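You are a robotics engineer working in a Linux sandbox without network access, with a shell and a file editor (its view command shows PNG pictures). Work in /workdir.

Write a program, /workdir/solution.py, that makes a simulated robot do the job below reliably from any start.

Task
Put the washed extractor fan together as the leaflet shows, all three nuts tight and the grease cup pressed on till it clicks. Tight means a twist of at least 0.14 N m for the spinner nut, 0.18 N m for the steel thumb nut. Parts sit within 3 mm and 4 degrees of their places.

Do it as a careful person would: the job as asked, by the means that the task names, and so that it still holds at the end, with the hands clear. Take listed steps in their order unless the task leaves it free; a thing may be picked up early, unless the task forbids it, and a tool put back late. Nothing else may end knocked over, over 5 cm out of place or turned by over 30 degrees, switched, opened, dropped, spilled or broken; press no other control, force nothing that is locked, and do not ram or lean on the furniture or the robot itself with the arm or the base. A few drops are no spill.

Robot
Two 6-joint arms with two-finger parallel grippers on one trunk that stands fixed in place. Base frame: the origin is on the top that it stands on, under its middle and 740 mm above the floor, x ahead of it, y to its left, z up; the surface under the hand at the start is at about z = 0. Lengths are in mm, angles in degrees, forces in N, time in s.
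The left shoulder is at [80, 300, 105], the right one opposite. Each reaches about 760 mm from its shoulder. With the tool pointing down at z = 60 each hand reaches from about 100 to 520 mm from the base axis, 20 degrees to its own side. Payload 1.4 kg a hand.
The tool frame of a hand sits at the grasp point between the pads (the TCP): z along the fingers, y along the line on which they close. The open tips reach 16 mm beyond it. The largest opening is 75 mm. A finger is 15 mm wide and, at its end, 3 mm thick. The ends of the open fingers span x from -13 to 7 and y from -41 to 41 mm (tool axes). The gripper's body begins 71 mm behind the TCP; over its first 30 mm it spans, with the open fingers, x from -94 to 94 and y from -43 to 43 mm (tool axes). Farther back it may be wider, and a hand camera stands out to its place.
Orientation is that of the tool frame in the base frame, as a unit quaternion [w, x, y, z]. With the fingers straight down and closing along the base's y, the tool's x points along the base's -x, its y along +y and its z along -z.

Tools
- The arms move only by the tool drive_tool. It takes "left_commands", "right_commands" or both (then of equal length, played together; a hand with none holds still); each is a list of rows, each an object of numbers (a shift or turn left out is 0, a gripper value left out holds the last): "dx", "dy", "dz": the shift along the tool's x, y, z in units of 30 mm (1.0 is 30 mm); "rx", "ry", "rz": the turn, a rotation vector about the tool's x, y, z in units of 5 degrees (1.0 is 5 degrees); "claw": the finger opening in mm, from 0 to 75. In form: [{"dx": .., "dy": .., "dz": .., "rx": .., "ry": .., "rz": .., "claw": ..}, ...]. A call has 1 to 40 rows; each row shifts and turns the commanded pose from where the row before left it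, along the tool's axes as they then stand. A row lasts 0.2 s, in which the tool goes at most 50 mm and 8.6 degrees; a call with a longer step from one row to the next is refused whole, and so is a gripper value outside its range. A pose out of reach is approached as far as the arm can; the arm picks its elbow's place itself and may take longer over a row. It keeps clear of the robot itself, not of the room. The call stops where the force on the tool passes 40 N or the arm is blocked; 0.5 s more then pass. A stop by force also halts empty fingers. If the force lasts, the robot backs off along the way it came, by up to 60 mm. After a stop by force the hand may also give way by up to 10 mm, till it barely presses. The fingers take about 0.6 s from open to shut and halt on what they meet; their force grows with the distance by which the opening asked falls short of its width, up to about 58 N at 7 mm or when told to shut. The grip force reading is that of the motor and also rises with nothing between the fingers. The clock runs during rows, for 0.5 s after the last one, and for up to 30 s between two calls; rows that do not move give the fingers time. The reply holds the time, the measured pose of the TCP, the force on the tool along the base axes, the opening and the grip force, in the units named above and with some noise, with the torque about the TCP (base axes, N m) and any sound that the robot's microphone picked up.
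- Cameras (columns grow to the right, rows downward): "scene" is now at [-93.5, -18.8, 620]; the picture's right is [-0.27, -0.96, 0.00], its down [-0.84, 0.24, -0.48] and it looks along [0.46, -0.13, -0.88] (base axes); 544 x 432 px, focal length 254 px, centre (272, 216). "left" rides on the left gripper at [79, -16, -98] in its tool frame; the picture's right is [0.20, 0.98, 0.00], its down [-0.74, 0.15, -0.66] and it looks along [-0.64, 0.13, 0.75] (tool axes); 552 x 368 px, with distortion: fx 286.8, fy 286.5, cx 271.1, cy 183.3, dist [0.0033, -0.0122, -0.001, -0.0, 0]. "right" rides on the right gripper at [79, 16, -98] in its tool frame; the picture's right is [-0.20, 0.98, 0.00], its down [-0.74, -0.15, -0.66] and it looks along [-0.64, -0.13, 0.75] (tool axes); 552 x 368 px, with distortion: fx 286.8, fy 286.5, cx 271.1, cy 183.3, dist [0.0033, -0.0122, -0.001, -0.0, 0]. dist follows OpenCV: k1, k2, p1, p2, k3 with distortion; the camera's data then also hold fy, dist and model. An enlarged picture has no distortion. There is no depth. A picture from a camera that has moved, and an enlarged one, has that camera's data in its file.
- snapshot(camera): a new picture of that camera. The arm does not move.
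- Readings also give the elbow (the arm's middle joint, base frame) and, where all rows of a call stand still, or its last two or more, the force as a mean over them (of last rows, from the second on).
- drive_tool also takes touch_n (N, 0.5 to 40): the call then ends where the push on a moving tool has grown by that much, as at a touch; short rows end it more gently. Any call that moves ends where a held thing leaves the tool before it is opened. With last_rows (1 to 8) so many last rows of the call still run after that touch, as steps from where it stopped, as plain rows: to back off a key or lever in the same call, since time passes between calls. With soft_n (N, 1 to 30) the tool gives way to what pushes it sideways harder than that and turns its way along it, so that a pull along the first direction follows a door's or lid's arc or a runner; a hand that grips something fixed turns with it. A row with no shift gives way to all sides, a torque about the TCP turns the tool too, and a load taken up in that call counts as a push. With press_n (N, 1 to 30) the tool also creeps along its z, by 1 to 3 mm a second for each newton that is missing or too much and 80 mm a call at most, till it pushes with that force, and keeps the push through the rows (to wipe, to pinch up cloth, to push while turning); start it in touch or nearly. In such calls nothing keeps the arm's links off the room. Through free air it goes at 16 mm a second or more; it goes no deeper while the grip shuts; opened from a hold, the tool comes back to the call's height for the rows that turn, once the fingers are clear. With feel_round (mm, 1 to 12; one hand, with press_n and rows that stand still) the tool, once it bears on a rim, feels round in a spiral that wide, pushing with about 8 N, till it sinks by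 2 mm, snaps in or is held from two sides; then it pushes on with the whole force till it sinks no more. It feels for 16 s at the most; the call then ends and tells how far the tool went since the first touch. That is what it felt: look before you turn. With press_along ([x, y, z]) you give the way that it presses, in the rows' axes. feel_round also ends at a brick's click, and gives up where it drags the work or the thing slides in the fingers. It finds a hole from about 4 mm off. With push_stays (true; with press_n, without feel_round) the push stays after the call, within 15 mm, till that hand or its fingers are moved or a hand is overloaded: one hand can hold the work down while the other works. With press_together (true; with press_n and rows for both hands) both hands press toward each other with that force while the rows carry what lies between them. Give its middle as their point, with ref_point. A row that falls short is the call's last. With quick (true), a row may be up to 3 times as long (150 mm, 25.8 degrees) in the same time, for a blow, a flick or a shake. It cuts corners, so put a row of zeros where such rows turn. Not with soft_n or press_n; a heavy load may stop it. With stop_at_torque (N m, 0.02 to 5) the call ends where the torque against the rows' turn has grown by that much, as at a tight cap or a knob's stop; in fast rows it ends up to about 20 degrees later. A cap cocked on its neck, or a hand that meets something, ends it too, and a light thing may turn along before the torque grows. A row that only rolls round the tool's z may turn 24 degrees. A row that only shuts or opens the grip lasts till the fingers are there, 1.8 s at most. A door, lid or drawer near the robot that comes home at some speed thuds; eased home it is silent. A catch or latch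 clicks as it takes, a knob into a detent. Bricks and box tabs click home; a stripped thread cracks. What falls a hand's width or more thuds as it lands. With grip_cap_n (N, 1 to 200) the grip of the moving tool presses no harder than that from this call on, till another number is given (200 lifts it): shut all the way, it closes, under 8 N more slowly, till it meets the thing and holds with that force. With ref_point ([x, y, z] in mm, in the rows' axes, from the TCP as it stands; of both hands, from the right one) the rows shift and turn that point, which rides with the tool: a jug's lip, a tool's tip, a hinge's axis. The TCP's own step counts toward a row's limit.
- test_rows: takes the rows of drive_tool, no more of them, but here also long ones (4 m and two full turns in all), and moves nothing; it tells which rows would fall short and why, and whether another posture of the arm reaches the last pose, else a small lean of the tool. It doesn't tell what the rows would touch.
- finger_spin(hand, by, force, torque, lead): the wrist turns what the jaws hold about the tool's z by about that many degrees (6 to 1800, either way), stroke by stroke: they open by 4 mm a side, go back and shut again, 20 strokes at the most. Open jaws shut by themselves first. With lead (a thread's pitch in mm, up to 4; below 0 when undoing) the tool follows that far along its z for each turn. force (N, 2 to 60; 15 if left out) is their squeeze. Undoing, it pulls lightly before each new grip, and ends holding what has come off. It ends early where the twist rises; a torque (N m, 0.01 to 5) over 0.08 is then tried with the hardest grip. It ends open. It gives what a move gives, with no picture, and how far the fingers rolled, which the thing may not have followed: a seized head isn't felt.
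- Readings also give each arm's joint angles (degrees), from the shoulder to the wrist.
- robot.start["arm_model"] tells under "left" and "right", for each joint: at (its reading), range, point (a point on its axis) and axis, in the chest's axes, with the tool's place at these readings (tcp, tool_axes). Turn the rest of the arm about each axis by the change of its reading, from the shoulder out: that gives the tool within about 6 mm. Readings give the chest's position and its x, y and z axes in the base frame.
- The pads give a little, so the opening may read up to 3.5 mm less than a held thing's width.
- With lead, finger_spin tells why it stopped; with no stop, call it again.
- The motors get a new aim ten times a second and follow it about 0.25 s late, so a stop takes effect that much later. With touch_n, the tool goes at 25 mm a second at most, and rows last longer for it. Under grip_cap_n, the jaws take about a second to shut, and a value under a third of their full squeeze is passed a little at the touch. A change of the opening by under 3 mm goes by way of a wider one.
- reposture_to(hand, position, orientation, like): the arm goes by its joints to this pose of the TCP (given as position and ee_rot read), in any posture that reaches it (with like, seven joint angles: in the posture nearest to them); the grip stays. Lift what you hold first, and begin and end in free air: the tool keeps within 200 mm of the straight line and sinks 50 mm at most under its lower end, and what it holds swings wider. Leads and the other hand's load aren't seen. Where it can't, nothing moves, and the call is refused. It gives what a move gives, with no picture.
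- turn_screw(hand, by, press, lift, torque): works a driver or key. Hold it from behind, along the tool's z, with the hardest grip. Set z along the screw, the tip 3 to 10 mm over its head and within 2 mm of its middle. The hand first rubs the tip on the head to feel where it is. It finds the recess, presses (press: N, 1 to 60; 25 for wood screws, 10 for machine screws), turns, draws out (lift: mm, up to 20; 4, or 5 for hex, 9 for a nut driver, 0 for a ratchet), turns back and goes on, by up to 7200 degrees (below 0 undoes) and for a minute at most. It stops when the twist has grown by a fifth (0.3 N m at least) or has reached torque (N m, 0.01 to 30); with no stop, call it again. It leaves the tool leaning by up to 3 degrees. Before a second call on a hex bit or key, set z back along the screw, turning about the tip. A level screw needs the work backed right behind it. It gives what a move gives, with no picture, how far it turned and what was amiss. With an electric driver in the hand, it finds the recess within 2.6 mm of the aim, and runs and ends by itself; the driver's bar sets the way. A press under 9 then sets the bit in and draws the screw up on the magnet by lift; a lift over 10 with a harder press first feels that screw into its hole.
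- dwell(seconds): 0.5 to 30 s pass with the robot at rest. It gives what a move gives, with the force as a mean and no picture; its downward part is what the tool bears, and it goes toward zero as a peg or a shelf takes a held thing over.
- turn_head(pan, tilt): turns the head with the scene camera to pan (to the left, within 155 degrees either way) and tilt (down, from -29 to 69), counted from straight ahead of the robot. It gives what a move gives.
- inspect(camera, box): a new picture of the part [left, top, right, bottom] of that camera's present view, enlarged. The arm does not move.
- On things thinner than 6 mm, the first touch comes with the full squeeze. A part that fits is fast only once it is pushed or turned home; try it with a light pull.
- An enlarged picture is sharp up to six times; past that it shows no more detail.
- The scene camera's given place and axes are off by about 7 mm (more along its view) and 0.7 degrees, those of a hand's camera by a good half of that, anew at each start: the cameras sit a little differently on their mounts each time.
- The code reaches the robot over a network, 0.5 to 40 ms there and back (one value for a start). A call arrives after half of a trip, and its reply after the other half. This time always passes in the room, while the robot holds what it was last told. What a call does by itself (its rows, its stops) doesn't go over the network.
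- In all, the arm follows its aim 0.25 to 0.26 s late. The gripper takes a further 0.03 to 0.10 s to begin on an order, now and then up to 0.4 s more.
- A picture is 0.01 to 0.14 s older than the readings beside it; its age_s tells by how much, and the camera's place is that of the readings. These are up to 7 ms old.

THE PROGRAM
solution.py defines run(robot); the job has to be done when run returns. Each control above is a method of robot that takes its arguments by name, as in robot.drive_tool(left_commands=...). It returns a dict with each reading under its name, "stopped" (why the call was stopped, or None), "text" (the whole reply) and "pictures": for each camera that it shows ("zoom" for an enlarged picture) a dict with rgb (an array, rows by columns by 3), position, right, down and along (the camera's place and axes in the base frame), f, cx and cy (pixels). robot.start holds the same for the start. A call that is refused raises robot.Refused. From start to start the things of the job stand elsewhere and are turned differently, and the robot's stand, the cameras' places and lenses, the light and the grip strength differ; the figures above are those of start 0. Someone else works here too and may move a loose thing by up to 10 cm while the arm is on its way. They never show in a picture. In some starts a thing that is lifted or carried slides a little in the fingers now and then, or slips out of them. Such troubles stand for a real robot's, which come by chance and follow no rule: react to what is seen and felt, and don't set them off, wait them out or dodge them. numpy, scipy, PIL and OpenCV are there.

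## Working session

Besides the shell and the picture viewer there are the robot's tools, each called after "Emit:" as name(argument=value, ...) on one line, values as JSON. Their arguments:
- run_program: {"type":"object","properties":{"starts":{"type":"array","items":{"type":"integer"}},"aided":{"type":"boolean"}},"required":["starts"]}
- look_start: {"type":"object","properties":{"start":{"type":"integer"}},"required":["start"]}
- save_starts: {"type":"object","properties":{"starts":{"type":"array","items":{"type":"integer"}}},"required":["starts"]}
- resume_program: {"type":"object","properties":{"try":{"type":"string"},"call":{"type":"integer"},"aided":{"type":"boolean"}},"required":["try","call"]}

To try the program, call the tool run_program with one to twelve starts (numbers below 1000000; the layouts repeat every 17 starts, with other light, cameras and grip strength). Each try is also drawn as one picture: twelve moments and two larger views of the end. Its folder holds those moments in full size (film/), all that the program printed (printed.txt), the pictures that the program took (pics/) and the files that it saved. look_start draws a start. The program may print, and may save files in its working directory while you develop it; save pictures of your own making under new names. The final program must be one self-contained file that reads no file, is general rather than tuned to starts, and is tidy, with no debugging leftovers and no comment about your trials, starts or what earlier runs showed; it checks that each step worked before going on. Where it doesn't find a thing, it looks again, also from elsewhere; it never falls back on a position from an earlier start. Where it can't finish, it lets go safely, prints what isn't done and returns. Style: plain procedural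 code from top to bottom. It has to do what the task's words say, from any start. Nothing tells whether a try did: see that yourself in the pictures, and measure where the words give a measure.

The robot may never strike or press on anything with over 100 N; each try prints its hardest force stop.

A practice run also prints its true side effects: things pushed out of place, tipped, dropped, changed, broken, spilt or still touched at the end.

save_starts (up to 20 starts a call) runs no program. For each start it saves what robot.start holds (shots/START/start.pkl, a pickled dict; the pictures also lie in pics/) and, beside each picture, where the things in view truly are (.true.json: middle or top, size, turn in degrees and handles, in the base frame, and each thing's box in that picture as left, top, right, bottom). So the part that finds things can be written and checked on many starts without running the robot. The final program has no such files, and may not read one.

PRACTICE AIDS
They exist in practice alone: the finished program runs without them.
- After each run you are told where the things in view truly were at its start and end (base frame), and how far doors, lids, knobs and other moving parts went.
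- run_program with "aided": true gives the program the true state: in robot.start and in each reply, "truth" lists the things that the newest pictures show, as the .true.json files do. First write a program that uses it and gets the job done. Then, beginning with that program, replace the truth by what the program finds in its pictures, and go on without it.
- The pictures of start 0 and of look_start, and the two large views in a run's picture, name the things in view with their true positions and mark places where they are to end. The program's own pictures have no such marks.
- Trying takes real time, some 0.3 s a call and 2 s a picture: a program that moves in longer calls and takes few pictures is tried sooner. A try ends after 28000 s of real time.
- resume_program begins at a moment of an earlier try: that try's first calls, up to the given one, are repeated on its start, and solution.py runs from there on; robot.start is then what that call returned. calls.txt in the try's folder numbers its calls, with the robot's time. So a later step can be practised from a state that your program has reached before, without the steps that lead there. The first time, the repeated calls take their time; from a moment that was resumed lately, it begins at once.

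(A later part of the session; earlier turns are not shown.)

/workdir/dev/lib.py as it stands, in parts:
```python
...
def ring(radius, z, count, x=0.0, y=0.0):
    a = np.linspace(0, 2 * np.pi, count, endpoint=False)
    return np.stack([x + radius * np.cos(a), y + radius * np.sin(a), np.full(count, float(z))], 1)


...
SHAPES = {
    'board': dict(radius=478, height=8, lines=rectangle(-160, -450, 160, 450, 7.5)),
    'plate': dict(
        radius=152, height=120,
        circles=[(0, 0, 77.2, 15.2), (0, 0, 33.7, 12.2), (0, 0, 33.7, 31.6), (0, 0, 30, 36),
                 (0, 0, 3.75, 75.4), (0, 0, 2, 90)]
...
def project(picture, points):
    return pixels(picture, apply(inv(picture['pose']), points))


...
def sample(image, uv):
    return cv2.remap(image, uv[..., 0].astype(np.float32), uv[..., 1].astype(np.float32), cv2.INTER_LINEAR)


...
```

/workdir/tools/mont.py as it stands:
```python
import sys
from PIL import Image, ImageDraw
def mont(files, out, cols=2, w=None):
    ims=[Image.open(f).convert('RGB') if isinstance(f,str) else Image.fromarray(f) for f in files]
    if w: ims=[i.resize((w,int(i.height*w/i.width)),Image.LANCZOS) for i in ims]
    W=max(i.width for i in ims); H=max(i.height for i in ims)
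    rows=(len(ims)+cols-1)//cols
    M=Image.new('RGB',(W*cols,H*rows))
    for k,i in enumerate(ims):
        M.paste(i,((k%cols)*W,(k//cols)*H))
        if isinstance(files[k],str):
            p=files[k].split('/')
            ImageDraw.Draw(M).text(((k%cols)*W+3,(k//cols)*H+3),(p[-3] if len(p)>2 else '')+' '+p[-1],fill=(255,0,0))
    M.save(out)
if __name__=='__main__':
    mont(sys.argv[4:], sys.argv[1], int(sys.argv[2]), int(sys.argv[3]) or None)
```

View /tmp/p_015_start7.png

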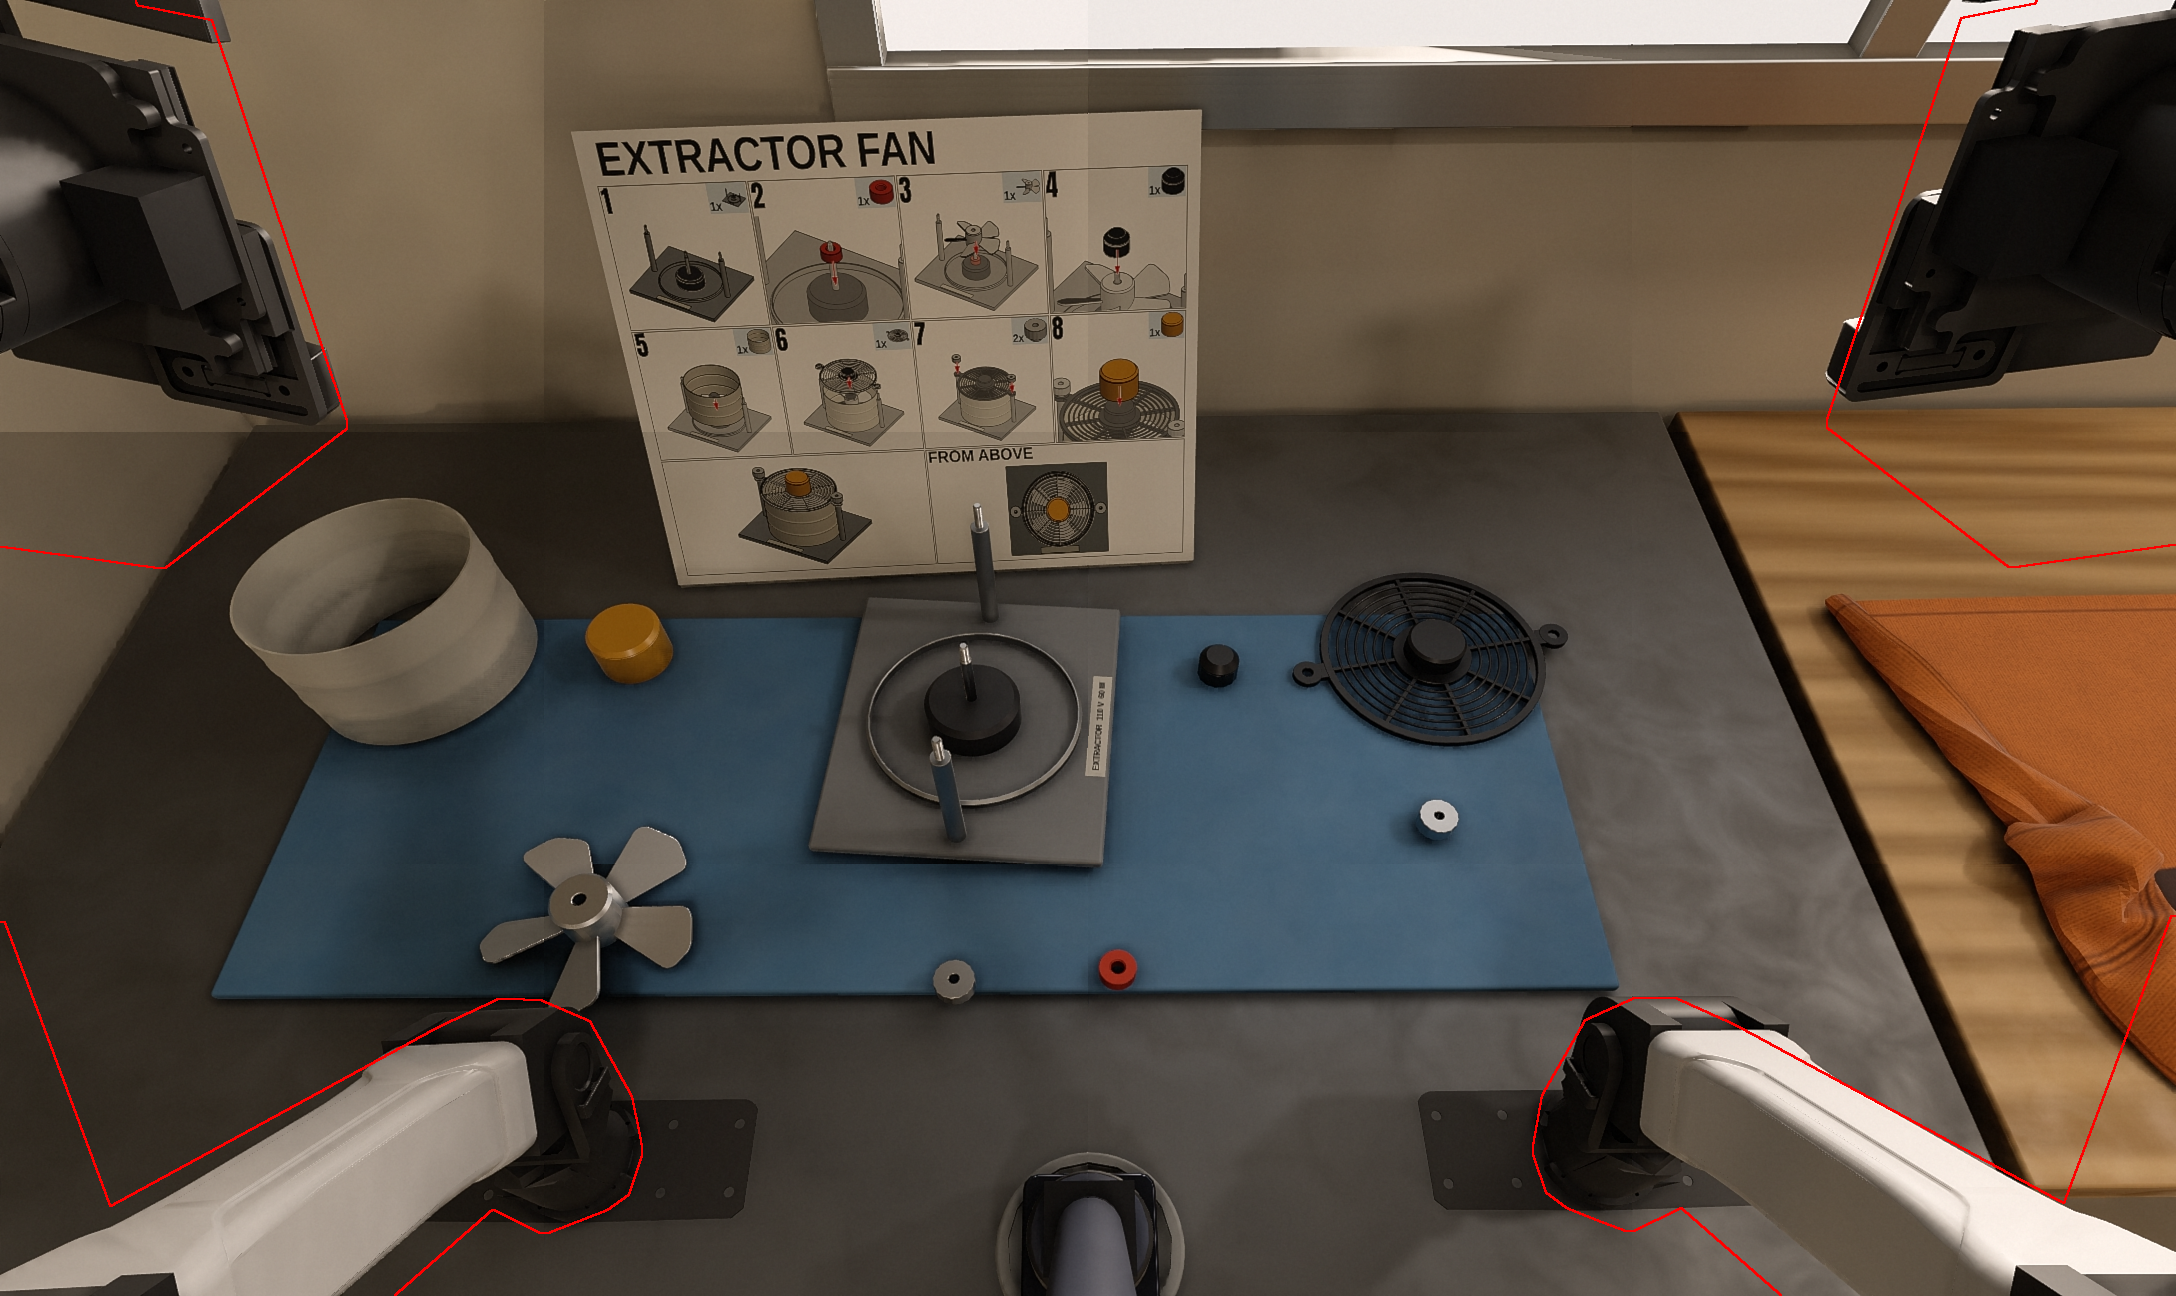

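```bash
cd /workdir/dev; cat > p2.py <<'E'
from devtools import *
p,t0,t1=pickle.load(open('../runs/016_start13/pano.pkl','rb'))
for t in t0: print('0',t['name'],t['centre'],t['yaw'])
for t in t1: print('1',t['name'],t['centre'],t['yaw'])
for s in range(17):
    T={}
    for f in glob.glob('../shots/%d/pics/*.true.json'%s)+glob.glob('../shots/%d/*.true.json'%s):
        j=json.load(open(f)); j=j if isinstance(j,list) else j.get('things',j)
        for t in j: T[(t['name'],tuple(t['centre']))]=t
    print(s,' '.join('%s%s'%(n.split()[-1][:4] if 'nut' not in n else n[:3],tuple(int(v) for v in c[:2]))+('y%d'%t['yaw'] if 'board' in n or 'leaf' in n else '') for (n,c),t in T.items()).replace(', ',','))
E
python3 p2.py; python3 -c "
import cv2; im=cv2.imread('/tmp/p_016_start13.png'); cv2.imwrite('/tmp/a.png',cv2.resize(im,None,fx=.6,fy=.6,interpolation=cv2.INTER_AREA))"
```

```text
0 fan motor plate [344.0, -179.0, 68.0] -90.0
0 shaft spacer [175.0, -329.0, 10.0] 173.0
0 fan wheel [273.0, 39.0, 24.0] -90.0
0 fan cowl [440.0, 261.0, 51.0] -103.0
0 wire guard [402.0, -479.0, 18.0] -90.0
0 spinner nut [182.0, -602.0, 18.0] -73.0
0 steel thumb nut [126.0, -453.0, 8.0] -7.0
0 grease cup [194.0, -71.0, 24.0] -79.0
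0 blue prep board [344.0, -179.0, 4.0] -90.0
0 fan leaflet [629.0, -132.0, 133.0] -90.0
1 fan motor plate [344.0, -179.0, 68.0] -90.0
1 shaft spacer [175.0, -329.0, 10.0] 173.0
1 fan wheel [273.0, 39.0, 24.0] -90.0
1 fan cowl [440.0, 261.0, 51.0] -103.0
1 wire guard [402.0, -479.0, 18.0] -90.0
1 spinner nut [182.0, -602.0, 18.0] -73.0
1 steel thumb nut [126.0, -453.0, 8.0] -7.0
1 steel thumb nut [259.0, -417.0, 16.0] -60.0
1 grease cup [194.0, -71.0, 24.0] -79.0
0 plat(253,-139) spac(96,-488) whee(180,127) cowl(434,204) guar(348,-438) spi(176,-495) ste(10,-494) ste(230,-523) cup(250,250) leaf(573,-193)y-88 boar(288,-138)y-90
1 plat(236,86) spac(489,-44) whee(295,505) cowl(478,481) guar(389,-281) spi(430,7) ste(120,-179) ste(248,-319) cup(427,274) boar(338,112)y-90 leaf(627,129)y-92
2 plat(404,163) spac(122,81) whee(184,443) cowl(429,615) guar(441,-166) spi(198,138) ste(211,-217) ste(209,-63) cup(442,366) boar(338,212)y-90 t-sh(284,-642)
3 plat(225,101) spac(390,174) whee(226,335) cowl(325,524) guar(445,-262) spi(200,-133) ste(416,60) ste(124,-160) cup(496,370) boar(338,112)y-90 leaf(623,112)y-90
4 plat(348,58) spac(141,12) whee(226,293) cowl(474,492) guar(489,-267) spi(158,-200) ste(193,-33) ste(219,-103) cup(457,232) boar(348,58)y-90 leaf(627,59)y-90
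5 plat(302,271) spac(168,225) whee(174,512) cowl(458,616) guar(419,-95) spi(439,225) ste(288,-157) ste(173,96) cup(332,444) boar(322,255)y-87 leaf(623,227)y-88 t-sh(284,-642)
6 plat(338,-188) spac(483,-275) whee(360,30) cowl(466,248) guar(389,-540) spi(194,-334) ste(291,-374) ste(66,-473) cup(182,-125) boar(338,-188)y-90 leaf(628,-170)y-92
7 plat(369,79) spac(172,-20) whee(217,318) cowl(440,505) guar(433,-267) spi(420,-102) ste(163,83) ste(279,-241) cup(442,344) boar(321,109)y-90 leaf(627,123)y-87
8 plat(246,70) spac(363,-86) whee(227,358) cowl(466,465) guar(349,-258) spi(437,15) ste(170,-120) ste(174,-188) cup(386,292) boar(325,93)y-91 leaf(631,42)y-89
9 plat(386,228) spac(129,71) whee(171,452) cowl(502,593) guar(418,-131) spi(144,186) ste(223,-46) ste(217,-121) cup(467,425) boar(338,212)y-90 leaf(630,236)y-89 t-sh(284,-642)
10 plat(375,206) spac(237,-160) whee(218,417) cowl(486,587) guar(449,-159) spi(34,-85) ste(294,49) ste(220,116) cup(470,415) boar(345,215)y-89 leaf(624,212)y-90 t-sh(284,-642)
11 plat(338,62) spac(202,-190) whee(228,349) cowl(462,497) guar(424,-337) spi(171,-15) ste(193,-135) ste(235,-353) cup(440,296) boar(338,62)y-90 leaf(621,101)y-91
12 plat(274,200) spac(188,-96) whee(174,483) cowl(415,525) guar(410,-196) spi(179,-163) ste(261,-224) ste(288,-59) cup(408,375) boar(325,201)y-89 leaf(619,168)y-91 t-sh(284,-642)
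13 plat(344,-179) spac(175,-329) whee(273,39) cowl(440,261) guar(402,-479) spi(182,-602) ste(126,-453) cup(194,-71) boar(344,-179)y-90 leaf(629,-132)y-90
14 plat(300,-198) spac(120,-532) whee(188,68) cowl(488,188) guar(400,-593) spi(261,-518) ste(494,-426) ste(142,-451) cup(481,38) boar(338,-188)y-90
15 plat(338,112) spac(143,98) whee(280,327) cowl(499,488) guar(382,-271) spi(414,-61) ste(169,-229) ste(161,42) cup(451,320) boar(338,112)y-90 leaf(614,102)y-90
16 plat(359,126) spac(182,258) whee(205,440) cowl(450,499) guar(396,-157) spi(227,-158) ste(177,84) ste(269,-267) cup(386,309) boar(335,143)y-90 leaf(622,98)y-89
```

View /tmp/a.png

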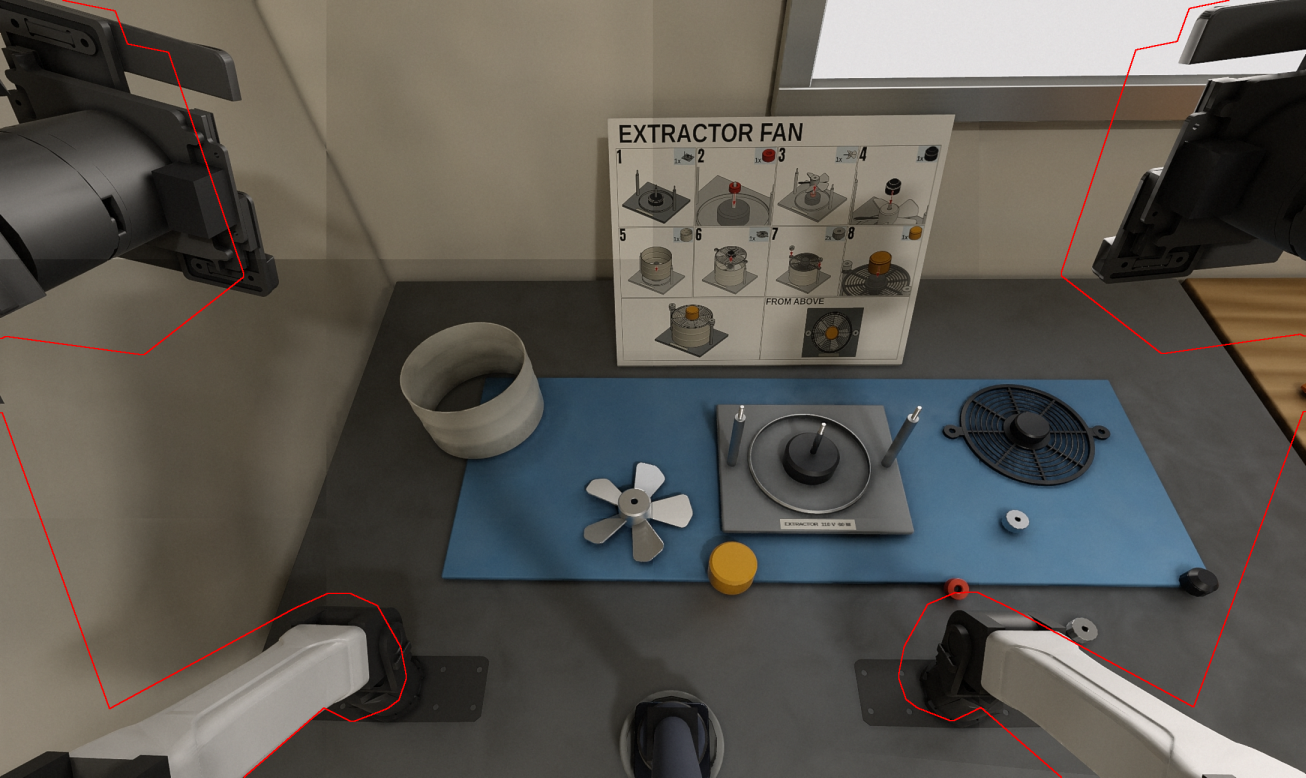

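```bash
cd /workdir/dev; cat > p3.py <<'E'
from devtools import *
words=dict(plate='plate', spacer='spacer', wheel='wheel', cowl='cowl', guard='guard', spinner='spinner', thumb='steel', cup='cup', board='board', leaflet='leaflet')
tiles=[]
for f in sorted(glob.glob('../runs/*/pano.pkl')):
    p,t0,t1=pickle.load(open(f,'rb'))
    p['rgb']=cv2.imdecode(p['rgb'],1)
    out=[]
    row=[]
    for key in ('spacer','cup','spinner','thumb','wheel','guard','cowl'):
        for t in (t1 or t0):
            if words[key] in t['name']:
                c=np.array(t['centre'])+[0,0,SHAPES[key]['height']/4]
                if key=='cowl': c=c+[0,0,-20]
                uv=project(p,c+ring(min(SHAPES[key]['radius']*.65,13),0,24))
                out.append('%s%s'%(key[:3],np.median(sample(p['rgb'],uv[None])[0],0).astype(int)))
    print(f.split('/')[2][4:],' '.join(out))
E
python3 p3.py
```

```text
start0 spa[148 123  92] cup[233 175  40] spi[119 129 130] thu[137 168 190] whe[183 169 151] gua[212 203 197] cow[60 53 43]
start0 spa[149 123  91] cup[232 174  40] spi[122 136 136] thu[137 166 188] whe[183 169 151] gua[214 204 198] cow[59 53 42]
start1 spa[133 117 113] cup[191 136  36] spi[116 122 129] thu[170 167 163] thu[255 252 248] whe[144 138 126] gua[149 144 139] cow[41 38 29]
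start4 spa[66 53 42] cup[127  83  13] spi[35 35 33] thu[ 62  87 102] thu[ 69  99 117] whe[96 87 70] gua[39 38 35] cow[47 41 28]
start7 spa[54 31 28] cup[122  77  11] spi[25 25 23] thu[61 56 51] thu[42 58 68] whe[91 79 69] gua[13 12 10] cow[110  97  80]
start8 spa[133 143 154] cup[196 144  31] spi[101 123 122] thu[137 171 196] thu[136 175 201] whe[133 127 115] gua[151 149 148] cow[39 36 29]
start13 spa[38 36 34] cup[125  86  36] spi[ 91 127 153] thu[82 82 80] thu[ 80 112 136] whe[114 108  96] gua[21 26 27] cow[29 27 21]
start2 spa[60 56 55] cup[90 58 11] spi[23 32 31] thu[55 65 82] thu[ 62  90 116] whe[62 60 56] gua[29 28 28] cow[110 105  96]
start3 spa[49 60 73] cup[116  71  11] spi[ 94 122 138] thu[52 72 87] thu[87 85 83] whe[98 85 68] gua[44 43 42] cow[27 26 22]
start4 spa[67 53 43] cup[128  85  13] spi[34 35 34] thu[ 67  94 108] thu[ 68  99 116] whe[95 85 69] gua[37 37 34] cow[46 41 27]
start5 spa[63 74 91] cup[139  92  17] spi[48 72 89] thu[ 69  93 113] thu[ 71 102 123] whe[90 83 70] gua[53 52 52] cow[80 77 64]
start6 spa[71 45 35] cup[188 133  41] spi[47 46 43] thu[ 80 109 128] thu[255 255 254] whe[138 128 110] gua[58 57 54] cow[30 26 19]
```

```bash
cd /workdir/dev; python3 - <<'E'
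from devtools import *
ims=[]
for run in ('011_start0','015_start1','016_start2','015_start8'):
    p,t0,t1=pickle.load(open('../runs/%s/pano.pkl'%run,'rb'))
    rgb=cv2.imdecode(p['rgb'],1)[420:1250]
    ims.append(cv2.resize(rgb,None,fx=.45,fy=.45,interpolation=cv2.INTER_AREA))
cv2.imwrite('/tmp/a.png',np.vstack([np.hstack(ims[:2]),np.hstack(ims[2:])])[...,::-1])
E
```

```text
(no output)
```

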